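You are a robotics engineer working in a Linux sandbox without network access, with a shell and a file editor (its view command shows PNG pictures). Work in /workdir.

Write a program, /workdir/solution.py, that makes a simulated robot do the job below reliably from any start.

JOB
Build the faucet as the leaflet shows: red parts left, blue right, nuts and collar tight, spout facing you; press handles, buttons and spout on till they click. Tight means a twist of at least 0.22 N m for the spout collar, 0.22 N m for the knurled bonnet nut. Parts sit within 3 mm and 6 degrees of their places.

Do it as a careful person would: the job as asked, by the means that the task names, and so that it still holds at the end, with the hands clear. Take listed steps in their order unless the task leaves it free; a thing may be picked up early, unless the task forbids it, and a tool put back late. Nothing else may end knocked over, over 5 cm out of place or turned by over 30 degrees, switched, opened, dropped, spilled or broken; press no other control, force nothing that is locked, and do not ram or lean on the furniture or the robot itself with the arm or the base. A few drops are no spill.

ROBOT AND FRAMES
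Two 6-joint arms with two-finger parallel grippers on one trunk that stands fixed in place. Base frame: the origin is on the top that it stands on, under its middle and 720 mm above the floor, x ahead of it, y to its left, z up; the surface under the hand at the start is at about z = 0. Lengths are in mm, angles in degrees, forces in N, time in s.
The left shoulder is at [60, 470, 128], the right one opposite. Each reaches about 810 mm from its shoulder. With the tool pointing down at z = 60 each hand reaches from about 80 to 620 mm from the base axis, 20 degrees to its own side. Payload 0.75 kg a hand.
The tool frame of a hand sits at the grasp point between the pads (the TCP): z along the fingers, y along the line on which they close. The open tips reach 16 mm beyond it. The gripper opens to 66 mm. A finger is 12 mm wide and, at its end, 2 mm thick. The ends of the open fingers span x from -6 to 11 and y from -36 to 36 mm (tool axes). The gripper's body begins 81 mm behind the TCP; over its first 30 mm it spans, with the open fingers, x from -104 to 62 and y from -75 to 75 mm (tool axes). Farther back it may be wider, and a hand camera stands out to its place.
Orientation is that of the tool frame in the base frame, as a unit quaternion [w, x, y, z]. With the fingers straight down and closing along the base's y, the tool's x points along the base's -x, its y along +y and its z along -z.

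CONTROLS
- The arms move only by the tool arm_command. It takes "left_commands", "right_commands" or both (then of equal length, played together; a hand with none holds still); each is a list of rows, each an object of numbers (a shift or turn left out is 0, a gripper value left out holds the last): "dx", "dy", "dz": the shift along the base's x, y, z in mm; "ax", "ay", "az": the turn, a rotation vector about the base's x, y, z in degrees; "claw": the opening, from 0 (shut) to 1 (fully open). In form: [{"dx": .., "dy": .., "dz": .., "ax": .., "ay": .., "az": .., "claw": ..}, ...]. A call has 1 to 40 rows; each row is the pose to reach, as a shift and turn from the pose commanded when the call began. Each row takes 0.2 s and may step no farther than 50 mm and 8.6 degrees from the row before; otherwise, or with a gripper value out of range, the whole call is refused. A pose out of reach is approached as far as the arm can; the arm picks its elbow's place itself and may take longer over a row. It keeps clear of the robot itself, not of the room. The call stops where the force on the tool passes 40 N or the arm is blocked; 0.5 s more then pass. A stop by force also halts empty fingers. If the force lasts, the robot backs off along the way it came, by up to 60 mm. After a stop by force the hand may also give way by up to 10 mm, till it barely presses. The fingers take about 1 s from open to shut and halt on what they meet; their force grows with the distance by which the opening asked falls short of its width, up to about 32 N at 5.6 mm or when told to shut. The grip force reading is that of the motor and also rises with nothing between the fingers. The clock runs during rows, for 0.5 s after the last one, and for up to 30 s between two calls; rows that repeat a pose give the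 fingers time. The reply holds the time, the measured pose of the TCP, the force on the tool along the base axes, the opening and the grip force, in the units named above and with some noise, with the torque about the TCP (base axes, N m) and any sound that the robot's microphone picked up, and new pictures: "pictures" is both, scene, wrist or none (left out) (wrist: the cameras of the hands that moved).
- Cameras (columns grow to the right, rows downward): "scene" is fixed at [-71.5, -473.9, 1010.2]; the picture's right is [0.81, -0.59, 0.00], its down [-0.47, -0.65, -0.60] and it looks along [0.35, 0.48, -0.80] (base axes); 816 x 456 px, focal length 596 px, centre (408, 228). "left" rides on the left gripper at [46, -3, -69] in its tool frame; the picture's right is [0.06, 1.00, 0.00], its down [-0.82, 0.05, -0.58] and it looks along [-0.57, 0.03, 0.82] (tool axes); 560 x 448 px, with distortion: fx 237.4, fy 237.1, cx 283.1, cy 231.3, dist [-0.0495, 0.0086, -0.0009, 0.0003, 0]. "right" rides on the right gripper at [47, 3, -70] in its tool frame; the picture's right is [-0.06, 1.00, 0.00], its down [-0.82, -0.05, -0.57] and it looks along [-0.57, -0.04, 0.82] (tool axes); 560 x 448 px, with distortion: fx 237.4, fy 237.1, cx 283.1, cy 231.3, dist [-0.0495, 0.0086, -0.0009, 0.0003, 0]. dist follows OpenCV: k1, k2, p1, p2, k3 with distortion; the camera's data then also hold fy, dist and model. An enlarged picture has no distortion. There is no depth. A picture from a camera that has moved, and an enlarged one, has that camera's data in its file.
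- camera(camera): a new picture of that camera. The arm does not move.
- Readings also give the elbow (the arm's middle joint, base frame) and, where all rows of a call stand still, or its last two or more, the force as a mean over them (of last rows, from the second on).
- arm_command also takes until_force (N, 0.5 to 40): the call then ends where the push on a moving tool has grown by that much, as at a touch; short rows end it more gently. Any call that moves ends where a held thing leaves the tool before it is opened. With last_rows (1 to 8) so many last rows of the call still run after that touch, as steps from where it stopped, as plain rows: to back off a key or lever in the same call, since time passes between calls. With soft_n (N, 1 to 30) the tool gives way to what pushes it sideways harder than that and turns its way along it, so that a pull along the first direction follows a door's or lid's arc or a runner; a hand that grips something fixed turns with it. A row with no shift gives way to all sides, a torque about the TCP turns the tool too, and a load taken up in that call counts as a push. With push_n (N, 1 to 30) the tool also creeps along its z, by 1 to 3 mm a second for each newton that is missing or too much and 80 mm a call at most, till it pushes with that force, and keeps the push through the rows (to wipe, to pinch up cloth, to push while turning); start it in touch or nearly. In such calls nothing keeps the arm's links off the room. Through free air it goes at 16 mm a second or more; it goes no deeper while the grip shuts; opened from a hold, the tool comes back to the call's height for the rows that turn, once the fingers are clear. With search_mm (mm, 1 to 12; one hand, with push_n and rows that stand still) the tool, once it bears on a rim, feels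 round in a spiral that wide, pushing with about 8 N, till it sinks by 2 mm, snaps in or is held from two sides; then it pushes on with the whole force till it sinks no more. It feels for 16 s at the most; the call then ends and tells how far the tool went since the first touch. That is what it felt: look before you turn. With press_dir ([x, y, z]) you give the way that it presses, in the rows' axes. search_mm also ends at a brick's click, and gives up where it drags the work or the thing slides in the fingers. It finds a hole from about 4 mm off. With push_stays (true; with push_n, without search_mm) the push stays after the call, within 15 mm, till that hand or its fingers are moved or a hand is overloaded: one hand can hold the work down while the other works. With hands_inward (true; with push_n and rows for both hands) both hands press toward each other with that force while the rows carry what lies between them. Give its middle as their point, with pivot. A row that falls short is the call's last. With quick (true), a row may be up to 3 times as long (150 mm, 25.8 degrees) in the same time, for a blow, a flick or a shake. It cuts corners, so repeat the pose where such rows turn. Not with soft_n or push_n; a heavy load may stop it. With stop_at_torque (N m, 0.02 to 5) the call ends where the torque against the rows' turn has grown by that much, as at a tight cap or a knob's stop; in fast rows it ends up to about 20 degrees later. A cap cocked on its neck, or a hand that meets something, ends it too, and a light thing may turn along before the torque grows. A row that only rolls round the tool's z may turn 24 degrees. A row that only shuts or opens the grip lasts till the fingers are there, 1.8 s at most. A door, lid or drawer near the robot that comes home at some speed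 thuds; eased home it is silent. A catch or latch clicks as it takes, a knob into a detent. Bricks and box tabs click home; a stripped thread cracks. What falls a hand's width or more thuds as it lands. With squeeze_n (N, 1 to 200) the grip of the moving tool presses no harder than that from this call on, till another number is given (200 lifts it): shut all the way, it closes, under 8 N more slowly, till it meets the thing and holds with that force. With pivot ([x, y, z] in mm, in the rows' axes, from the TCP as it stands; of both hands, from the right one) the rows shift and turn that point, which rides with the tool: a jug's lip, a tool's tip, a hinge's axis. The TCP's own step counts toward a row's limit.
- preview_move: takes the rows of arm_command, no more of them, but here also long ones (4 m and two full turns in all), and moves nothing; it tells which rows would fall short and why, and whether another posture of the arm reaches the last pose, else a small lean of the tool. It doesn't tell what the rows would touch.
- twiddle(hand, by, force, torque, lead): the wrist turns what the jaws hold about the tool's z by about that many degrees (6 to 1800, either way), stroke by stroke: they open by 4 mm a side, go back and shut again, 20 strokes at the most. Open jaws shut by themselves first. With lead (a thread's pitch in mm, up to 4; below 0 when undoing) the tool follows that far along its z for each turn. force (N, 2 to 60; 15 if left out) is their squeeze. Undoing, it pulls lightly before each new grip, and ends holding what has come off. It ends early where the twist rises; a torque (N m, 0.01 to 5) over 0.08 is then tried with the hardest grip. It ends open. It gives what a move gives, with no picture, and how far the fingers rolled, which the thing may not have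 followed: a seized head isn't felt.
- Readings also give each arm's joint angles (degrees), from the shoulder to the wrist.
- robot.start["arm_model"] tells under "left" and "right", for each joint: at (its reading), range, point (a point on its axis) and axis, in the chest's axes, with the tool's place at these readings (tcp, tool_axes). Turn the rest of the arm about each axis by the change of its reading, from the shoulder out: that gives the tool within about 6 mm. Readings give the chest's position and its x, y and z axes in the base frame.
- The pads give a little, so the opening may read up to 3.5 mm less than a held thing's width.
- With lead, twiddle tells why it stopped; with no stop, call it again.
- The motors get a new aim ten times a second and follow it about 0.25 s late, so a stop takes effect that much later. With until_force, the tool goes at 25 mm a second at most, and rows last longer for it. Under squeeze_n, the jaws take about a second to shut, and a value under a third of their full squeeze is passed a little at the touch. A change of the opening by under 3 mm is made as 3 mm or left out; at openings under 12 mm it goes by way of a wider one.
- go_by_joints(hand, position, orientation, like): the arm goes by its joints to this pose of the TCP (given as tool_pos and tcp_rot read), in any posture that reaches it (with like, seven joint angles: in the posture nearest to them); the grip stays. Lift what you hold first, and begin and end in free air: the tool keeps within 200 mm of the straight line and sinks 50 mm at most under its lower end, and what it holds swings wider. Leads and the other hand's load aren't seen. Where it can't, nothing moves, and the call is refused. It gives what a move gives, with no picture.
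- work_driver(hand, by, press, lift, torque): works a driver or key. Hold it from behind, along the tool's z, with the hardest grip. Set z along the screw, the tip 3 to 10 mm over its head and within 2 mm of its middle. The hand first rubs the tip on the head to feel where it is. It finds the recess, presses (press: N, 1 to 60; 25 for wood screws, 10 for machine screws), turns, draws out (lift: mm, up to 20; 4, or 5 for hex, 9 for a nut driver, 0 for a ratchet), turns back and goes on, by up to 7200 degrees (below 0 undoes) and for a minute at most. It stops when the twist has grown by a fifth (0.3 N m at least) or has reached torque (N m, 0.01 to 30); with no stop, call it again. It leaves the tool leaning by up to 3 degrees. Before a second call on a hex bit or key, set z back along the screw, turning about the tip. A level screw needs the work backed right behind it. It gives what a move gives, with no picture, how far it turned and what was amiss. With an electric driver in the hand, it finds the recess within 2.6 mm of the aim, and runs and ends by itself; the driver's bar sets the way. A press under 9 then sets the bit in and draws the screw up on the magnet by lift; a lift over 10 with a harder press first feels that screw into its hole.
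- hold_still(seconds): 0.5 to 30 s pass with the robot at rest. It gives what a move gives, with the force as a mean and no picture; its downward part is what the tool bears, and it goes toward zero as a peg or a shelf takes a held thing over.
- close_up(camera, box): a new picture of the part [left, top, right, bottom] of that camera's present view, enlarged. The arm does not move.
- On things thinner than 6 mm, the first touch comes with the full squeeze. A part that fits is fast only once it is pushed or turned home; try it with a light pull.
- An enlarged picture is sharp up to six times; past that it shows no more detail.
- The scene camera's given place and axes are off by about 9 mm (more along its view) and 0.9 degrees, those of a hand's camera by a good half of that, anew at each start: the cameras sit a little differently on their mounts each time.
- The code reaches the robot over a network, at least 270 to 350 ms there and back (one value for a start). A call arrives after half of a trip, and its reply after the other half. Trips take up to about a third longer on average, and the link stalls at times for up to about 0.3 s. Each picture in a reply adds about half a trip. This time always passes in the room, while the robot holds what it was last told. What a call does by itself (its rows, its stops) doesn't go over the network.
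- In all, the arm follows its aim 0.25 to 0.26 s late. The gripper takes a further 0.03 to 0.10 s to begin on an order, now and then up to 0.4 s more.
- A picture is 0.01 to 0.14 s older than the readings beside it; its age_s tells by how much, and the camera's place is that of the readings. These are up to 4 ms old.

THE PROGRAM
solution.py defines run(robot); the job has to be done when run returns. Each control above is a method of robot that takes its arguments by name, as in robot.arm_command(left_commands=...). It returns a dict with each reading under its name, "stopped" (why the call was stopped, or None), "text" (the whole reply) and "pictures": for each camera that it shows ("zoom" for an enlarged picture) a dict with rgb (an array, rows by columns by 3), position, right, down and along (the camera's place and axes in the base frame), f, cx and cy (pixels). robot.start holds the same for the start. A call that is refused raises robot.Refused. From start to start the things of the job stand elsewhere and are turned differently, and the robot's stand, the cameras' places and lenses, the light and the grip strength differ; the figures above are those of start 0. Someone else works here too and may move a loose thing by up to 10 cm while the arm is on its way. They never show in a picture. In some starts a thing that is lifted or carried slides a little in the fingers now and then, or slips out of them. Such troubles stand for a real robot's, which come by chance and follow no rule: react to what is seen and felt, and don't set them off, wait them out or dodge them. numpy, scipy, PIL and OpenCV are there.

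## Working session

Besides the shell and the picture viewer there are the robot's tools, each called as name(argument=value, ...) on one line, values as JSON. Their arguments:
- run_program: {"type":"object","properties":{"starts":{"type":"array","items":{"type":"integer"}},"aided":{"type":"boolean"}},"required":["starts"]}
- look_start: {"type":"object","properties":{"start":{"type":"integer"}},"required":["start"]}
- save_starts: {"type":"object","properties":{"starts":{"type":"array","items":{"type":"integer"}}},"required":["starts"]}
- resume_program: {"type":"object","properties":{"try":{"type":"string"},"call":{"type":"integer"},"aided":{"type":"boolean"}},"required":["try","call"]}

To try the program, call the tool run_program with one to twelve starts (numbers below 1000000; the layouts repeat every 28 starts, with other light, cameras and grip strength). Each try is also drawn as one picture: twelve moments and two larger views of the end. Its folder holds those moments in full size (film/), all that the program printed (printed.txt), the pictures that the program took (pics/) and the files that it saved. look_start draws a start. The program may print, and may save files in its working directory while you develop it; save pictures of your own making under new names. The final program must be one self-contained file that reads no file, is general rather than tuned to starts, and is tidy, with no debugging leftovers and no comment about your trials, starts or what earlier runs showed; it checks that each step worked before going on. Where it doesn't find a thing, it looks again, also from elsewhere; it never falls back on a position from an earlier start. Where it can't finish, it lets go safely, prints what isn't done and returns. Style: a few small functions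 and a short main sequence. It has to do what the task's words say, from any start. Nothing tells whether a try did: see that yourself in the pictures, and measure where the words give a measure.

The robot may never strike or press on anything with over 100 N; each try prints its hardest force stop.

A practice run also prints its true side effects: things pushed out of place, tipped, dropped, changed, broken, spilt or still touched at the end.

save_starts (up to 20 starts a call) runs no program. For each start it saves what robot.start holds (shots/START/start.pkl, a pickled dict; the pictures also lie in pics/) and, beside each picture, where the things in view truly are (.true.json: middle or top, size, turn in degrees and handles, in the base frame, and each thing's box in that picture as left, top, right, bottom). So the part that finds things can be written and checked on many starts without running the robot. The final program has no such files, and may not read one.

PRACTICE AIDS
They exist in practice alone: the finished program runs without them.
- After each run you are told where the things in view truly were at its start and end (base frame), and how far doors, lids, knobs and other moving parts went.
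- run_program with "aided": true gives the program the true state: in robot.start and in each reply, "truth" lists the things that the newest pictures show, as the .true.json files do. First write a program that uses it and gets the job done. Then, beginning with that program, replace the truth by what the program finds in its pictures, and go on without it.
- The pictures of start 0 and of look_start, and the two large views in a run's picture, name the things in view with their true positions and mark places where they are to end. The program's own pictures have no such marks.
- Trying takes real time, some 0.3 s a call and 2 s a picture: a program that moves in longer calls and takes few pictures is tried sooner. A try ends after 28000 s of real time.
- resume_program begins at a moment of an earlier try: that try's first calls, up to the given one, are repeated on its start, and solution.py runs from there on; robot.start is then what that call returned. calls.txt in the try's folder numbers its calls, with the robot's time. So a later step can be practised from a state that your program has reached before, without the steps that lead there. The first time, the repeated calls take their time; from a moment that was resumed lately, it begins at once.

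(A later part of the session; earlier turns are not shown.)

```bash
cd /workdir && ls . dev dev/src runs && cat solution.py && cat dev/src/a_geo.py dev/src/b_view.py
```

```text
.:
dev
out
pics
runs
shots
solution.py
start0

dev:
__pycache__
ba0.py
ba1.py
build.py
cal0.py
cal1.py
dims.py
dims2.py
faucet.py
fing.py
fing2.py
fing3.py
harness.py
kin0.py
kin1.py
kin2.py
lib0.py
mont.py
off.py
src
stiff.py
stub.py
t1.py
tab.py

dev/src:
a_geo.py
b_view.py
c_parts.py
d_arm.py
e_world.py
f_calib.py
g_find.py
h_handle.py

runs:
003_start0
004_start0
005_start0
006_start0
007_start4
008_start4
009_start4
010_start0
011_start0
012_start0
013_start0
import sys; sys.path.insert(0,'/workdir/dev')
import harness as H, faucet as F, numpy as np, traceback, time, stub
from harness import dbg
from faucet import *
def run(robot):
    R=H.attach(F,robot); t0=time.time()
    try:
        w=F.World(R)
        for arm in w.arms[::-1]:
            H.TAG[0]='high'; F.study_slab(w,arm,F.HIGH_LOOKS); dbg(arm.side,arm.error,w.slab[:3,3],F.heading(w.slab[:,0]),time.time()-t0)
            H.TAG[0]='survey'; w.wall=w.slab[1,3]-700
            for b,r in ((-75,330),(-25,330),(25,330),(75,330),(60,560),(15,560),(-35,520)):
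                b*=-arm.sign
                tg=arm.shoulder*(1,1,0)+r*np.array([np.cos(np.radians(b)),np.sin(np.radians(b)),0])
                if tg[1]<w.wall: continue
                F.travel(w,arm,F.viewpoint(w,arm,tg,420,0 if r<400 else 15)); arm.view(arm.picture())
        w.things=stub.things_from(stub.all_truth(R)); dbg([(t.kind.name,t.pose[:3,3]) for t in w.things])
        for arm in w.arms:
            H.TAG[0]='low'; F.study_slab(w,arm,F.LOW_LOOKS); dbg(arm.side,arm.error,w.slab[:3,3],F.heading(w.slab[:,0]),time.time()-t0)
        park(w,arm)
        H.snapshot(w,'surveyed')
    except Exception: dbg(traceback.format_exc())
    dbg('real',time.time()-t0); H.finish()
"""Builds the two-handle faucet of the leaflet with both arms. Lengths are in mm, angles in degrees.

Each arm calibrates itself on pictures of the base slab. The hand cameras then find the parts, and
every part is measured before it is gripped, again in the fingers, and once more where it was put.
"""
import itertools
from dataclasses import dataclass

import cv2
import numpy as np
from scipy.ndimage import gaussian_filter1d
from scipy.optimize import least_squares
from scipy.spatial import cKDTree
from scipy.spatial.transform import Rotation


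class Trouble(Exception):
    """A step did not work."""


# ---------------------------------------------------------------- poses (4 x 4)

inv, norm = np.linalg.inv, np.linalg.norm


def pose(place=(0, 0, 0), turn=(0, 0, 0)):
    result = np.eye(4)
    result[:3, :3] = cv2.Rodrigues(np.radians(np.array(turn, float)))[0]
    result[:3, 3] = place
    return result


def about(axis, angle):
    return pose(turn=np.eye(3)['xyz'.index(axis)] * angle)


def raised(frame, height):
    return pose((0, 0, height)) @ frame


def carry(frame, points):
    return np.asarray(points, float) @ frame[:3, :3].T + frame[:3, 3]


def difference(goal, start):
    """The shift and the rotation vector, in base axes, that lead from one pose to another."""
    turn = Rotation.from_matrix(goal[:3, :3] @ start[:3, :3].T).as_rotvec(degrees=True)
    return np.r_[goal[:3, 3] - start[:3, 3], turn]


def moved(frame, step):
    result = pose(turn=step[3:]) @ frame
    result[:3, 3] = frame[:3, 3] + step[:3]
    return result


def heading(vector):
    return np.degrees(np.arctan2(vector[1], vector[0]))


def tilt(frame):
    return np.degrees(np.arccos(np.clip(frame[2, 2], -1, 1)))


def wrap(angle, period=360):
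    return (angle + period / 2) % period - period / 2


def grid(*axes):
    return np.stack(np.meshgrid(*axes, indexing='ij'), -1).reshape(-1, len(axes))


def box(low, high, step=8):
    """Points on the faces of a box."""
    points = grid(*(np.linspace(a, b, int((b - a) / step) + 2) for a, b in zip(low, high)))
    return points[((points == low) | (points == high)).any(1)]


def circle(radius, height, count=24):
    angle = np.arange(count) * 2 * np.pi / count
    return np.c_[radius * np.cos(angle), radius * np.sin(angle), np.full(count, height)]


def tube(radius, foot, top):
    """Points on a closed cylinder."""
    levels = [(radius, z) for z in np.linspace(foot, top, int((top - foot) / 8) + 2)]
    levels += [(r, top) for r in np.arange(2, radius, 8)]
    return np.vstack([circle(r, z, int(r * 0.8) + 4) for r, z in levels])


# ---------------------------------------------------------------- pictures and edge models

# A tint weighs red, green and blue so that a clear edge makes a step of about one, higher inside.
LIGHT = np.array([1, 1, 1]) / 120
YELLOW = np.array([1, 1, 0]) / 80
COOL = np.array([-1, 0, 1]) / 20
CHROME = np.array([0, 0, 1]) / 35
BRASS = np.array([0.5, 0.5, -1]) / 25
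RED = np.array([1, -0.8, -0.2]) / 35
BLUE = np.array([-1, 0, 1]) / 45
UP = np.array([0, 0, 1.0])


def edges(points, tangents, tint, facing=UP):
    """Rows of point, tangent (inside on its left), tint and the side from which it can be seen."""
    return np.hstack([np.broadcast_to(a, np.shape(points)) for a in (points, tangents, tint, facing)])


def line(start, end, tint, count, facing=UP):
    start, end = np.array(start, float), np.array(end, float)
    points = start + np.outer(np.arange(count) + 0.5, end - start) / count
    return edges(points, (end - start) / norm(end - start), tint, facing)


def ring(radius, height, tint, x=0, y=0, count=36):
    points = circle(radius, height, count)
    return edges(points + (x, y, 0), np.cross(UP, points) / radius, tint)


def frame_of(x, y, half_x, half_y, tint, step):
    """The four sides of a level rectangle."""
    corners = np.array([(1, -1), (1, 1), (-1, 1), (-1, -1), (1, -1)]) * (half_x, half_y) + (x, y)
    return np.vstack([line((*a, 0), (*b, 0), tint, int(norm(b - a) / step))
                      for a, b in zip(corners, corners[1:])])


def barrel(radius, foot, top, tint, eye, ends=(True, True)):
    """The outline of a cylinder round the z axis as it is seen from the eye."""
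    rows = []
    for height, face, wanted in zip((foot, top), (-1, 1), ends):
        rim = ring(radius, height, tint, count=int(12 + 1.5 * radius))
        above = np.sign(eye[2] - height)
        rim[:, 3:6], rim[:, 9:] = rim[:, 3:6] * above, 0
        rows.append(rim[wanted & ((rim[:, :2] @ eye[:2] > radius ** 2) != (above * face > 0))])
    if norm(eye[:2]) > 1.5 * radius:
        for side in (1, -1):
            turn = about('z', heading(eye) + side * np.degrees(np.arccos(radius / norm(eye[:2]))))
            ends = carry(turn, [(radius, 0, foot), (radius, 0, top)])
            rows.append(line(*ends[::side], tint, int((top - foot) / 2.5) + 1, facing=0))
    return np.vstack(rows)


class View:
    """A picture without distortion, with the pose of its camera and what the fingers leave free."""

    def __init__(self, picture, eye):
        self.eye = eye
        self.focus = np.array([picture['f'], picture.get('fy', picture['f'])])
        self.centre = np.array([picture['cx'], picture['cy']]) - 0.5
        rgb = np.ascontiguousarray(picture['rgb'])
        if 'dist' in picture:
            matrix = np.r_[np.c_[np.diag(self.focus), self.centre], [[0, 0, 1]]]
            rgb = cv2.undistort(rgb, matrix, np.array(picture['dist'], float))
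        self.rgb = rgb.astype(np.float32)
        self.free = np.ones(rgb.shape[:2], np.uint8)
        self.grain = min(np.sqrt(picture['f'] / 237), 2)

    def project(self, points):
        local = (points - self.eye[:3, 3]) @ self.eye[:3, :3]
        return local[..., :2] / np.maximum(local[..., 2:], 3) * self.focus + self.centre

    def cast(self, pixels, height):
        rays = np.c_[(pixels - self.centre) / self.focus, np.ones(len(pixels))] @ self.eye[:3, :3].T
        return self.eye[:3, 3] + rays * (height - self.eye[2, 3]) / np.minimum(rays[:, 2:], -0.05)

    def cover(self, points):
        cv2.fillConvexPoly(self.free, cv2.convexHull(self.project(points).astype(np.int32)), 0)

    def trace(self, model, frame):
        """The edges of a model that face the camera, their pixels and their outward normals."""
        rows = model(carry(inv(frame), self.eye[:3, 3]))
        sight = carry(inv(frame), self.eye[:3, 3]) - rows[:, :3]
        rows = rows[(sight * rows[:, 9:]).sum(1) >= 0]
        pixels = self.project(carry(frame, rows[:, :3]))
        along = self.project(carry(frame, rows[:, :3] + 0.1 * rows[:, 3:6])) - pixels
        normals = along[:, ::-1] * (-1, 1) / (norm(along, axis=1, keepdims=True) + 1e-9)
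        return rows, pixels, normals


def sample(image, pixels):
    pixels = np.clip(pixels, -9, 9999).astype(np.float32)
    return cv2.remap(image, pixels[..., 0], pixels[..., 1], cv2.INTER_LINEAR)


def seek(view, model, frame, spread, rounds=5, count=1500):
    """The pose near frame, within a spread along and about its own axes, with the best contrast."""
    random = np.random.default_rng(0)
    mean, cover = np.zeros(6), np.diag(np.square(spread) + 1e-6)
    for _ in range(rounds):
        rows, pixels, normals = view.trace(model, frame @ pose(mean[:3], mean[3:]))
        steps = random.multivariate_normal(mean, cover, count)
        turns = Rotation.from_rotvec(steps[:, 3:], degrees=True).as_matrix()
        spots = view.project(carry(frame, rows[:, :3] @ turns.transpose(0, 2, 1) + steps[:, None, :3]))
        gap = np.clip(np.median(spots.std(0)) / 5, 1.5, 5 * view.grain)
        rgb = cv2.GaussianBlur(view.rgb, (0, 0), gap / 2)
        inner, outer = spots - gap * normals, spots + gap * normals
        contrast = ((sample(rgb, inner) - sample(rgb, outer)) * rows[:, 6:9]).sum(2)
        seen = sample(view.free, inner) * sample(view.free, outer)
        order = np.argsort(-(np.clip(contrast, -1, 1) * seen).sum(1))
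        best = steps[order[:count // 100]]
        mean, cover = best[:3].mean(0), 0.5 * np.cov(best.T) + 0.12 * cover
    return frame @ pose(best[0, :3], best[0, 3:])


def find_edges(view, rows, pixels, normals, reach):
    """How far along its normal each edge lies in the picture, whether it is clear, and in view."""
    offsets = np.arange(-reach - 3, reach + 3.1, 0.5)
    spots = pixels[:, None] + normals[:, None] * offsets[:, None] * view.grain
    values = (sample(view.rgb, spots) * rows[:, None, 6:9]).sum(2)
    slope = -gaussian_filter1d(values, 2, axis=1, order=1)
    free = sample(view.free, spots).astype(np.float32)
    free = cv2.erode(free, np.ones((1, 9), np.uint8))
    peak = 6 + np.argmax((slope * free * (1 - 0.5 * (offsets / reach) ** 2))[:, 6:-6], 1)
    left, top, right = (slope[np.arange(len(peak)), peak + i] for i in (-1, 0, 1))
    fraction = np.clip((left - right) / np.minimum(left - 2 * top + right, -1e-9) / 2, -1, 1)
    seen = free[:, len(offsets) // 2] > 0
    return offsets[peak] + fraction / 2, seen & (top > 0.04) & (top >= np.maximum(left, right)), seen


class Fit:
    """A model's pose fitted to the edges in a view, starting within a spread of a guess."""

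    def __init__(self, view, model, guess, spread, reaches=(10, 6, 4, 3, 2)):
        prior, step = np.diag(1 / np.square(spread)), np.zeros(6)
        self.pose, self.share, self.count, self.weight = guess, 0, 0, prior
        for reach in reaches:
            rows, pixels, normals = view.trace(model, self.pose)
            offsets, clear, seen = find_edges(view, rows, pixels, normals, reach)
            if clear.sum() < 8:
                self.share = self.count = 0
                return
            nudged = [self.pose @ pose(d[:3], d[3:]) for d in np.eye(6) * 0.01]
            slopes = np.array([((view.project(carry(f, rows[:, :3])) - pixels) * normals).sum(1)
                               for f in nudged]).T * 100 / view.grain
            change = np.zeros(6)
            for scale in np.array([1, 0.5, 0.3, 0.25, 0.25]) * reach:
                trust = clear / (1 + ((offsets - slopes @ change) / scale) ** 2) / 1.5
                self.weight = slopes.T * trust @ slopes
                change = np.linalg.solve(self.weight + prior, slopes.T * trust @ offsets - prior @ step)
            step += change
            self.pose = self.pose @ pose(change[:3], change[3:])
        self.count = (clear & (abs(offsets - slopes @ change) < 1)).sum()
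        self.share = self.count / max(seen.sum(), len(rows) / 3)
```

```bash
cd /workdir && cat dev/src/c_parts.py dev/src/d_arm.py
```

```text
# ---------------------------------------------------------------- the things

SLAB_HEIGHT, SIDE = 48, 100
SLAB_EDGES = np.vstack([
    frame_of(-46, SIDE, 8.35, 20.35, RED, 3), frame_of(-46, -SIDE, 8.35, 20.35, BLUE, 3),
    ring(10.8, 27, -YELLOW, y=SIDE), ring(8.85, 40, -YELLOW), ring(10.8, 27, -YELLOW, y=-SIDE)])
SLAB_RIM = frame_of(0, 0, 59.5, 169.2, COOL, 9)
SLAB_RIM[:, 9:] = np.cross(UP, SLAB_RIM[:, 3:6])
SLAB_CLOUD = np.vstack([box((-60, -170, -SLAB_HEIGHT), (60, 170, 0)), tube(15, 0, 40)]
                       + [box((-88, y - 22, -SLAB_HEIGHT), (88, y + 22, -18)) for y in (-140, 140)]
                       + [tube(15, 0, 27) + (0, y, 0) for y in (-SIDE, SIDE)])


def slab_edges(eye):
    return np.vstack([SLAB_EDGES, SLAB_RIM])


def plate_edges(eye):
    """The plate's x axis points to its square end."""
    round_end = ring(27.4, 12, CHROME, x=-107)[10:27]
    corners = ring(11.4, 12, CHROME, x=123, y=16, count=16)[1:4], ring(11.4, 12, CHROME, x=123, y=-16, count=16)[13:]
    sides = [line((-105 * s, -27.4 * s, 12), (105 * s, -27.4 * s, 12), CHROME, 24) for s in (1, -1)]
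    holes = [ring(15.7, 12, -CHROME, x=x, count=24) for x in (-SIDE, 0, SIDE)]
    return np.vstack([round_end, *corners, *sides, *holes, line((134.4, -15, 12), (134.4, 15, 12), CHROME, 6)])


def collar_edges(eye):
    return np.vstack([ring(14.5, 28, -CHROME, count=48), ring(20, 28, CHROME, count=48)])


def nut_edges(eye):
    return np.vstack([ring(8.8, 19, -YELLOW), barrel(18.7, 0.5, 18.3, BRASS, eye)])


def dome_edges(eye):
    return ring(9.1, 32, -CHROME, count=48)


def handle_edges(eye):
    arms = [line(*carry(about('z', angle), [(14, 3.3 * s, 28), (22, 3.3 * s, 28)])[::-s], CHROME, 4)
            for angle in (0, 90, 180, 270) for s in (1, -1)]
    return np.vstack([ring(12, 34, CHROME, count=48), *arms])


def cartridge_edges(tint):
    return lambda eye: np.vstack([barrel(10, 1, 25, tint, eye, (True, False)), ring(4.7, 66, YELLOW, count=24),
                                  barrel(8.1, 27, 38, tint, eye, (False, False))])


def button_edges(tint):
    return lambda eye: barrel(10.4, 11, 16.5, tint, eye)


def spout_axis(step):
    """The middle line of the spout, from the top of its sleeve to its outlet, which lies toward x."""
    arc = np.arange(0, np.pi, step / 55)
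    riser, outlet = np.arange(72, 155, step), np.arange(155, 120, -step)
    x, z = np.r_[0 * riser, 55 - 55 * np.cos(arc), 110 + 0 * outlet], np.r_[riser, 155 + 55 * np.sin(arc), outlet]
    return np.c_[x, 0 * x, z]


@dataclass(eq=False)
class Kind:
    name: str
    cloud: np.ndarray
    edges: object = None
    width: float = 0        # between the fingers
    grip: float = 0         # height at which the middle of the pads goes
    offset: float = 3.5     # of its axis along the tool's x
    spins: tuple = ()       # turns of the hand about its axis that suit it; none for a round thing

    @property
    def height(self):
        return self.cloud[:, 2].max()


def cartridge(name, tint):
    return Kind(name, np.vstack([tube(10, 0, 39), tube(6, 39, 66)]), cartridge_edges(tint), 12, 52)


def button(name, tint):
    return Kind(name, np.vstack([tube(6, 0, 11), tube(10.5, 11, 18.5)]), button_edges(tint), 21, 19.5)


PLATE = Kind('deck plate', box((-135, -28, 0), (135, 28, 12)), plate_edges, 56, 11, spins=(0, 180))
COLLAR = Kind('collar', tube(21, 0, 28), collar_edges, 42, 16, 0)
NUT = Kind('nut', tube(19, 0, 19), nut_edges, 38, 13, 0)
DOME = Kind('dome', tube(24.5, 0, 32), dome_edges, 49, 15)
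HANDLE = Kind('handle', np.vstack([tube(12.5, 0, 34), box((-29, -5, 22), (29, 5, 32)), box((-5, -29, 22), (5, 29, 32))]),
              handle_edges, 25, 30, 4, (45, 135, 225, 315))
RED_CARTRIDGE, BLUE_CARTRIDGE = cartridge('red cartridge', RED), cartridge('blue cartridge', BLUE)
RED_BUTTON, BLUE_BUTTON = button('red button', RED), button('blue button', BLUE)
SPOUT = Kind('spout', np.vstack([tube(8, 0, 29), tube(14, 29, 72)]
                                + [spout_axis(7) + 10 * d for d in np.r_[np.eye(3), -np.eye(3)]]), None, 20, 150)
BLOCK = Kind('block', np.vstack([box((-110, -50, 0), (110, 50, 12)), box((-110, -50, 12), (-10, 50, 30)),
                                 box((55, -35, 12), (105, 35, 39))]))
LEAFLET = Kind('leaflet', np.array([(x, y, 265 - 2.75 * abs(x - 96)) for x, y in
                                    grid(np.arange(0, 193, 3), np.arange(-210, 211, 10))]))


class Thing:
    def __init__(self, kind, frame):
        self.kind, self.pose, self.fitted = kind, frame, False

    def cloud(self):
        return carry(self.pose, self.kind.cloud)


# ---------------------------------------------------------------- the arms

DOWN = about('y', 180)
UPPER_ARM, FOREARM, WRIST = np.array([60.0, 0, 300]), 300, 200
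LOWEST, HIGHEST = np.array([-170, -98, 35, -165, 8, -168]), np.array([170, 66, 172, 165, 121, 168])
FULL_OPENING, TIP = 66, 16
FINGER_HULL = np.array([(10, -0.5, 17), (-2, -0.5, 17), (10, 2, 17), (-27, 4, -60), (12.5, 14, -4),
                        (17, 30, -25), (22, 50, -50), (22, 70, -62), (-28, 40, -62)])
FINGER = np.vstack([grid(np.linspace(-2 - 26 * t, 10 + 18 * t, 3 + int(4 * t)),
                         np.linspace(0, 3 + 30 * min(1.5 * t, 1), 2 + int(3 * t)), [TIP - 80 * t])
                    for t in np.linspace(0, 1, 11)])
HAND = np.vstack([box((-36, -76, -112), (32, 76, -80), 14), box((-105, -26, -142), (-30, 26, -98), 14),
                  box((40, -12, -95), (66, 12, -58), 12), box((-32, -32, -230), (32, 32, -112), 22)])
# How far off the readings may be: joint zeros, droop under gravity, camera mount, shoulder place.
ERROR_SPREAD = np.r_[1, 1, 1, 2.5, 2.5, 2.5, 0.01, 0.3, 0.3, 0.3, 0.3, 0.01, 6, 6, 6, 0.5, 0.5, 0.5, 1.5, 1.5, 1]


def forward(joints):
    """The tool's pose from the shoulder."""
    forearm = about('z', joints[0]) @ about('y', joints[1] + joints[2])
    tool = forearm @ about('z', joints[3]) @ about('y', joints[4]) @ about('z', joints[5])
    tool[:3, 3] = elbow(joints) + FOREARM * forearm[:3, 2] + WRIST * tool[:3, 2]
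    return tool


def elbow(joints):
    return carry(about('z', joints[0]) @ about('y', joints[1]), UPPER_ARM)


def backward(tool):
    """The joint angles, elbow up, for a pose from the shoulder."""
    wrist = tool[:3, 3] - WRIST * tool[:3, 2]
    span, upper = norm(wrist), norm(UPPER_ARM)
    lean, up, down = np.degrees(np.arccos(np.clip(
        [wrist[2] / span, (upper ** 2 + span ** 2 - FOREARM ** 2) / (2 * upper * span),
         (FOREARM ** 2 + span ** 2 - upper ** 2) / (2 * FOREARM * span)], -1, 1)))
    shoulder = lean - up - heading(UPPER_ARM[::-2])
    rest = about('y', -lean - down) @ about('z', -heading(wrist)) @ tool
    return np.array([heading(wrist), shoulder, lean + down - shoulder, heading(rest[:2, 2]), tilt(rest),
                     heading(rest[2, :2] * (-1, 1))])


def droop(joints):
    q = np.radians(joints)
    pitch = q[1] + q[2]
    return np.sin([0, q[1], pitch, q[3], pitch + q[4], 0])


def finger_edges(opening):
    strokes = (((11.6, 13.5, -4), (10.7, 1.6, 9.3), 14), ((8.4, 0, TIP), (0.5, 0, TIP), 6),
               ((-2.55, 0.27, 13), (-17.5, 4.3, -30), 20))
    rows = []
    for (start, end, count), side in itertools.product(strokes, (1, -1)):
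        ends = (np.array([start, end]) + (0, opening / 2, 0)) * (1, side, 1)
        rows.append(line(*ends[::side], -LIGHT, count, facing=0))
    return np.vstack(rows)


class Link:
    """The robot's controls, keeping the newest readings."""

    def __init__(self, robot):
        self.robot, self.readings = robot, robot.start

    def __call__(self, control, **arguments):
        try:
            reply = getattr(self.robot, control)(**arguments)
        except self.robot.Refused as refusal:
            raise Trouble(f'{control} was refused: {refusal}') from None
        if 'left_tool_pos' in reply:
            self.readings = reply
        return reply


class Arm:
    """One arm with its camera. Poses are true ones, as far as the calibration in `error` knows."""

    def __init__(self, link, side):
        self.link, self.side, self.sign = link, side, 1 if side == 'left' else -1
        self.shoulder = np.add(link.readings['arm_model'][side]['point'][1], link.readings['chest position'])
        self.error = np.zeros(len(ERROR_SPREAD))
        self.sightings = []
        self.lens = {key: link.readings['pictures'][side][key] for key in ('f', 'cx', 'cy')}

    def reading(self, name):
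        return np.array(self.link.readings[f'{self.side}_{name}'])

    def joints(self):
        """The joint angles as read, sharpened by the finer reading of the tool's place."""
        angles = np.delete(self.reading('joint angles'), 2)
        angles[[0, 3, 5]] *= -self.sign
        tool = forward(angles)
        tool[:3, 3] = self.reading('tool_pos') - self.shoulder
        return angles + wrap(backward(tool) - angles)

    def tool(self, joints=None, error=None):
        joints = self.joints() if joints is None else joints
        error = self.error if error is None else error
        return pose(self.shoulder + error[18:]) @ forward(joints + error[:6] + error[6:12] * droop(joints))

    def mount(self, error=None):
        error = self.error if error is None else error
        usual = pose((47, -3 * self.sign, -70), (-1.05 * self.sign, -35.1, -3.35 * self.sign))
        return moved(usual @ about('z', 90), error[12:18])

    def joints_for(self, tool):
        joints = backward(pose(-self.shoulder - self.error[18:]) @ tool)
        return joints - self.error[:6] - self.error[6:12] * droop(joints)

    def reaches(self, tool):
        joints = self.joints_for(tool)
        return (joints > LOWEST).all() and (joints < HIGHEST).all()

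    def opening(self):
        return float(self.reading('grip_width'))

    def body(self, tool, opening):
        """Points on the fingers, the hand and the forearm."""
        finger = FINGER + (0, opening / 2, 0)
        wrist = carry(tool, (0, 0, -WRIST))
        forearm = np.linspace(self.shoulder + elbow(self.joints_for(tool)), wrist, 12)[2:] - (0, 0, 35)
        return np.vstack([carry(tool, np.vstack([finger, finger * (1, -1, 1), HAND])), forearm])

    def send(self, steps, opening=None, **options):
        rows = [dict(zip(('dx', 'dy', 'dz', 'ax', 'ay', 'az'), map(float, step))) for step in steps]
        if opening is not None:
            for row in rows:
                row['claw'] = min(opening / FULL_OPENING, 1.0)
        return self.link('arm_command', **{f'{self.side}_commands': rows}, **options)

    def shift(self, step, pace=20, opening=None, **options):
        count = int(max(norm(step[:3]) / pace, norm(step[3:]) / 6)) + 1
        return self.send(np.linspace(0 * step, step, count + 1)[1:], opening, **options)

    def slide(self, goal, pace=20, **options):
        """Goes straight by what is still missing to the goal."""
        return self.shift(difference(forward(self.joints_for(goal)), forward(self.joints())), pace, **options)

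    def follow(self, route, pace, opening=None):
        """Goes through a list of joint angles."""
        stops = [self.joints()]
        for goal in route:
            for count in itertools.count(1):
                leg = np.linspace(stops[-1], goal, count + 1)
                tools = [forward(joints) for joints in leg]
                steps = np.array([difference(b, a) for a, b in zip(tools, tools[1:])])
                if norm(steps[:, :3], axis=1).max() < pace and norm(steps[:, 3:], axis=1).max() < 8:
                    break
            stops.extend(leg[1:])
        tools = [forward(joints) for joints in stops]
        for first in range(0, len(tools) - 1, 20):
            reply = self.send([difference(tool, tools[first]) for tool in tools[first + 1:first + 21]], opening)
            if reply['stopped']:
                raise Trouble(f'the {self.side} arm was stopped: {reply["stopped"]}')

    def settle(self, start, goal):
        """Comes to the goal from about the start with no joint turning back, so that friction is taken up."""
        joints = self.joints_for(goal)
        lead = self.joints_for(start) - joints
        lead[[0, 3, 5]] = np.where(lead[[0, 3, 5]] < -0.3, -1, 1) * (1.0, 2.0, 1.3)
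        for rest in (1, 0.4, 0.12, 0):
            self.shift(difference(forward(joints + rest * lead), forward(self.joints())), 12 if rest > 0.2 else 3)
        for _ in range(4):
            miss = difference(goal, self.tool())
            if norm(miss[:2]) < 0.5 and abs(miss[2]) < 2 and norm(miss[3:]) < 0.6:
                break
            self.slide(goal, 2)

    def set_opening(self, opening, **options):
        return self.send([np.zeros(6)], opening, **options)

    def view(self, picture, masked=True):
        view = View(picture, self.tool() @ self.mount())
        for side in (1, -1) if masked else ():
            view.cover(carry(self.tool(), (FINGER_HULL + (0, self.opening() / 2, 0)) * (1, side, 1)))
        view.free[-20:] &= 'dist' not in picture
        return view

    def picture(self):
        return self.send([np.zeros(6)], pictures='wrist')['pictures'][self.side]

    def zoom(self, points, margin=14):
        """An enlarged view of the place where some points are."""
        local = carry(inv(self.tool() @ self.mount()), points)
        pixels = local[:, :2] / np.maximum(local[:, 2:], 3) * self.lens['f'] + (self.lens['cx'], self.lens['cy'])
        half = np.clip((np.ptp(pixels, axis=0) / 2 + margin).dot(np.diag([1, 1.25])).max(), 48, 270) * np.array([1, 0.8])
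        middle = np.clip((pixels.min(0) + pixels.max(0)) / 2, half, (560, 448) - half)
        part = [int(v) for v in np.r_[middle - half, middle + half]]
        return self.view(self.link('close_up', camera=self.side, box=part)['pictures']['zoom'])
```

```bash
cd /workdir && cat dev/src/e_world.py dev/src/f_calib.py dev/src/g_find.py dev/src/h_handle.py
```

```text
# ---------------------------------------------------------------- the workplace and ways through it

POST = np.vstack([tube(52, 0, 110)] + [tube(32, z, z + 40) - (0.25 * (z - 110), 0, 0) for z in range(110, 600, 40)])
ARM_BASE = np.vstack([tube(102, 0, 20), tube(58, 20, 80), tube(48, 80, 170)])
WALL = grid(np.arange(-100, 760, 12), [0], np.arange(0, 620, 12))
FENCE = grid([745], np.arange(-1000, 900, 12), np.arange(0, 620, 12))
UNKNOWN = grid(np.arange(120, 760, 12), np.arange(-800, 760, 12), [268])


class World:
    """The arms, the slab's pose and the things that have been found."""

    def __init__(self, robot):
        link = Link(robot)
        self.arms = [Arm(link, 'left'), Arm(link, 'right')]
        self.slab = None
        self.things = []
        self.wall = -585

    def obstacles(self, without=()):
        clouds = [POST, FENCE, WALL + (0, self.wall, 0)] + [ARM_BASE + arm.shoulder * (1, 1, 0) for arm in self.arms]
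        clouds += [thing.cloud() for thing in self.things if thing not in without]
        clouds.append(carry(self.slab, SLAB_CLOUD) if self.things else UNKNOWN)
        return cKDTree(np.vstack(clouds))


def clearance(obstacles, points, most=40):
    return min(obstacles.query(points, distance_upper_bound=most)[0].min(), most)


def overhead(arm, tool, height):
    """The tool lifted to a height, and drawn toward the shoulder as far as it has to be."""
    tool = raised(tool, max(height - tool[2, 3], 0))
    inward = (arm.shoulder - tool[:3, 3]) * (1, 1, 0)
    for share in np.arange(0, 0.6, 0.02):
        if arm.reaches(pose(share * inward) @ tool):
            return pose(share * inward) @ tool
    return tool


def fly(world, arm, goal, held=None, opening=None):
    """Takes the hand to a pose over the lowest way that is clear."""
    obstacles, start = world.obstacles([held]), arm.tool()
    load = np.zeros((0, 3)) if held is None else carry(inv(start), held.cloud())

    def room(tool):
        points = np.vstack([arm.body(tool, max(arm.opening(), opening or 0)), carry(tool, load)])
        return min(clearance(obstacles, points), points[:, 2].min())

    ends, choices = np.array([room(start), room(goal)]), []
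    for height in (0, 130, 180, 240, 300, 350, 400, 460):
        route = [arm.joints()] + [arm.joints_for(tool) for tool in
                                  (overhead(arm, start, height), overhead(arm, goal, height), goal)]
        tools = [arm.tool(joints) for a, b in zip(route, route[1:])
                 for joints in np.linspace(a, b, int(abs(b - a).max() / 3) + 2)]
        away = np.array([[norm(tool[:3, 3] - end[:3, 3]) for end in (start, goal)] for tool in tools])
        needed = np.minimum((ends + away / 4).min(1), 30)
        choices.append((min(room(tool) - need for tool, need in zip(tools, needed)), route))
        if choices[-1][0] > -4:
            break
    arm.follow(max(choices, key=lambda choice: choice[0])[1][1:], 45 if held is None else 35, opening)
    if norm(arm.tool()[:3, 3] - goal[:3, 3]) > 14:
        arm.slide(goal)


def park(world, arm):
    home = pose(arm.shoulder * (1, 1, 0) + (280, -20 * arm.sign, 350)) @ DOWN
    fly(world, arm, home)


def travel(world, arm, goal, held=None, opening=None):
    for other in world.arms:
        if other is not arm and other.sign * other.tool()[1, 3] < 380:
            park(world, other)
    fly(world, arm, goal, held, opening)


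def viewpoint(world, arm, target, distance, out=0, aside=0, roll=0):
    """A free pose from which the camera has the target above the fingers, near the leans asked for."""
    bearing, obstacles = about('z', heading(target - arm.shoulder)), world.obstacles()
    sight = arm.mount()[:3, 3], np.array([-0.17, 0, 0.985])
    changes = grid(np.arange(-20, 71, 10), (0, -15, 15), (0, -30, 30, -60, 60, -90, 90), (1, 1.2, 1.45, 1.75, 2.1, 2.5))
    for more, side, turn, scale in changes[np.argsort(abs(changes - (0, 0, 0, 1)) @ (1, 1, 0.3, 70))]:
        tool = bearing @ about('y', -out - more + 10) @ about('x', aside + side) @ DOWN @ about('z', roll + turn)
        tool[:3, 3] = target - carry(tool, sight[0] + sight[1] * distance * scale)
        if arm.reaches(tool) and (world.things or tool[2, 3] > 300):
            points = arm.body(tool, FULL_OPENING)
            if clearance(obstacles, points) > 28 and points[:, 2].min() > 30:
                return tool
    raise Trouble(f'no place to look from at {np.round(target)}')


# ---------------------------------------------------------------- calibration

def note_sighting(arm, view, fit, joints, floor):
    """Keeps the pose in the camera of the slab, or of the fingers if no joint angles are given."""
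    spread = inv(fit.weight + 1e-3 * np.eye(6)) + np.diag(np.square(floor))
    arm.sightings.append((joints, inv(view.eye) @ fit.pose, np.linalg.cholesky(inv(spread)).T))


def calibrate(world):
    """Fits both arms' errors and the slab's place to all sightings."""
    def misses(values):
        slab = pose((*values[:2], SLAB_HEIGHT), (0, 0, values[2]))
        result = [(values[:3] - (290, 0, 0)) / (50, 500, 5)]
        for arm, error in zip(world.arms, values[3:].reshape(2, -1)):
            result.append(error / ERROR_SPREAD)
            for joints, seen, weight in arm.sightings:
                found = arm.mount(error) @ seen
                if joints is not None:
                    found = inv(slab) @ arm.tool(joints, error) @ found
                result.append(weight @ difference(found, pose()))
        return np.concatenate(result)

    start = np.r_[(290, 0) if world.slab is None else world.slab[:2, 3], 0, world.arms[0].error, world.arms[1].error]
    values = least_squares(misses, start, loss='soft_l1', f_scale=2, x_scale='jac', max_nfev=8).x
    world.slab = pose((*values[:2], SLAB_HEIGHT), (0, 0, values[2]))
    for arm, error in zip(world.arms, values[3:].reshape(2, -1)):
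        arm.error = error


def sight_fingers(arm, picture):
    view, rows = arm.view(picture, masked=False), finger_edges(arm.opening())
    guess = seek(view, lambda eye: rows, arm.tool(), (6, 6, 8, 0, 0, 0))
    fit = Fit(view, lambda eye: rows, guess, (6, 6, 6, 0.4, 0.4, 0.4))
    if fit.share > 0.5:
        note_sighting(arm, view, fit, None, (0.5, 0.3, 0.5, 0.5, 0.5, 0.5))
        arm.error[12:15] = (inv(fit.pose) @ view.eye)[:3, 3] - arm.mount(0 * arm.error)[:3, 3]
    return fit.share > 0.5


def sight_slab(world, arm, picture):
    view = arm.view(picture)
    known = sum(joints is not None for joints, _, _ in arm.sightings)
    guess = world.slab if known else spot_slab(view)
    scale = 1 if known < 3 else 0.3
    guess = seek(view, slab_edges, guess, np.array([12, 12, 12, 3, 3, 2.5]) * scale, rounds=7)
    fit = Fit(view, slab_edges, guess, (20, 20, 20, 5, 5, 5))
    good = fit.share > 0.5 and fit.count > 70
    if good:
        note_sighting(arm, view, fit, arm.joints(), (0.2, 0.2, 0.2, 0.04, 0.04, 0.04))
        calibrate(world)
    return good


def study_slab(world, arm, looks):
    """Takes sightings of the slab: each look is a place along it, a distance, two leans and a roll."""
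    for along, distance, out, aside, roll in looks:
        target = np.array([290, 60 * arm.sign - 60 + along, SLAB_HEIGHT]) if world.slab is None \
            else carry(world.slab, (-10, along * arm.sign, 0))
        travel(world, arm, viewpoint(world, arm, target, distance, out, aside * arm.sign, roll * arm.sign))
        picture = arm.picture()
        if sum(joints is None for joints, _, _ in arm.sightings) < 2:
            sight_fingers(arm, picture)
        sight_slab(world, arm, picture)


HIGH_LOOKS = ((0, 370, 10, 0, -45), (0, 370, 10, -15, 40), (30, 370, 20, 15, -110), (0, 370, 25, 0, 110))
LOW_LOOKS = ((50, 200, 10, 0, -40), (0, 220, 10, 20, 60), (0, 200, 20, -20, -130), (-50, 200, 10, 0, 10),
             (50, 220, -10, 0, 130))


# ---------------------------------------------------------------- finding things

def ramp(values, zero, one):
    return np.clip((values - zero) / (one - zero), 0, 1)


def colours(view):
    """How far each pixel is grey, red and blue, judged against the wood of the table."""
    log = np.log(cv2.GaussianBlur(view.rgb, (0, 0), 0.7) + 8)
    warm, pink = log[..., 0] - log[..., 2], log[..., 0] - log[..., 1]
    wood = (warm > 0.3) & (warm < 0.9) & (view.free > 0)
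    warm = warm - (np.median(warm[wood]) if wood.any() else 0.55)
    pink = pink - 0.42 * (warm + 0.55)
    return {'grey': ramp(warm, -0.2, -0.35) * ramp(warm, -1.0, -0.8), 'red': ramp(pink, 0.1, 0.25),
            'blue': ramp(warm, -0.8, -1.05)}


def spot_slab(view):
    maps = colours(view)
    x, y = np.arange(150, 430, 4.0), np.arange(-560, 400, 4.0)
    pixels = view.project(grid(x, y, [SLAB_HEIGHT])).reshape(len(x), len(y), 2)
    free = sample(view.free, pixels)
    flat = {name: sample(values.astype(np.float32), pixels) * free for name, values in maps.items()}
    score = cv2.blur(flat['grey'], (85, 30))
    for name, side in (('red', SIDE), ('blue', -SIDE)):
        label = cv2.dilate(cv2.blur(flat[name], (8, 3)), np.ones((5, 7)))
        score = score + np.roll(cv2.GaussianBlur(label, (0, 0), 2), (11, -side // 4), (0, 1))
    row, column = np.unravel_index(score.argmax(), score.shape)
    return pose((x[row], y[column], SLAB_HEIGHT))


# ---------------------------------------------------------------- picking and placing

def grip_pose(kind, spin, lean):
    """The tool's pose in a thing's own frame."""
    return pose((0, 0, kind.grip)) @ about('z', spin) @ about('y', lean) @ DOWN @ pose((-kind.offset, 0, -8))


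def backed(tool, distance):
    return tool @ pose((0, 0, -distance))


def awkwardness(arm, obstacles, tools, opening):
    """A cost for passing through some poses: high near obstacles, infinite out of reach."""
    cost = 0
    for tool in tools:
        if not arm.reaches(tool):
            return np.inf
        points, joints = arm.body(tool, opening), arm.joints_for(tool)
        gaps = np.minimum(obstacles.query(points, distance_upper_bound=45)[0], points[:, 2] + 1)
        cost += np.exp(-gaps / 4).sum() + 0.05 * np.exp(-gaps / 15).sum() + (joints[5] / 200) ** 2 + abs(joints[3]) / 100
    return cost / len(tools)


def open_width(kind):
    return min(kind.width + 22, FULL_OPENING)


def depth(kind):
    """How far the hand has to back off to be clear of a thing that it gripped."""
    return kind.height - kind.grip + 12


def best_spin(arm, obstacles, kind, frames, lean, spins):
    """The least awkward of the ways to grip a thing that stands in any of some frames."""
    options = []
    for frame, spin in itertools.product(frames, spins):
        tool = frame @ grip_pose(kind, spin, lean)
        options.append((awkwardness(arm, obstacles, (tool, backed(tool, depth(kind) + 30)), open_width(kind)), spin))
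    return min(options)


def measure(arm, thing, spread):
    """Fits a thing's pose in an enlarged picture; the spread is along and about its own axes."""
    view = arm.zoom(thing.cloud(), 14 + 2 * max(spread[:2]))
    guess = seek(view, thing.kind.edges, thing.pose, spread)
    return Fit(view, thing.kind.edges, guess, np.add(spread, 0.01))


def measure_held(arm, thing, hold):
    """The thing's pose in the tool's frame, by a look at it between the fingers."""
    thing.pose = arm.tool() @ hold
    fit = measure(arm, thing, (2, 2, 2, 2, 2, 2 * bool(thing.kind.spins)))
    return inv(arm.tool()) @ fit.pose


def pick(world, arm, thing, grip):
    kind = thing.kind
    for _ in range(3):
        travel(world, arm, backed(thing.pose @ grip, depth(kind) + 30), opening=open_width(kind))
        fit = measure(arm, thing, (5, 5, 1, 0.3, 0.3, 3 * bool(kind.spins)))
        if fit.share < 0.4:
            raise Trouble(f'the {kind.name} is not where it was seen')
        shift, thing.pose = norm(fit.pose[:3, 3] - thing.pose[:3, 3]), fit.pose
        if shift < 15:
            break
    tool = thing.pose @ grip
    arm.settle(backed(tool, depth(kind) + 24), backed(tool, depth(kind)))
    arm.slide(backed(tool, 5), 6)
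    arm.slide(tool, 2)
    arm.set_opening(0)
    return inv(arm.tool()) @ thing.pose
```

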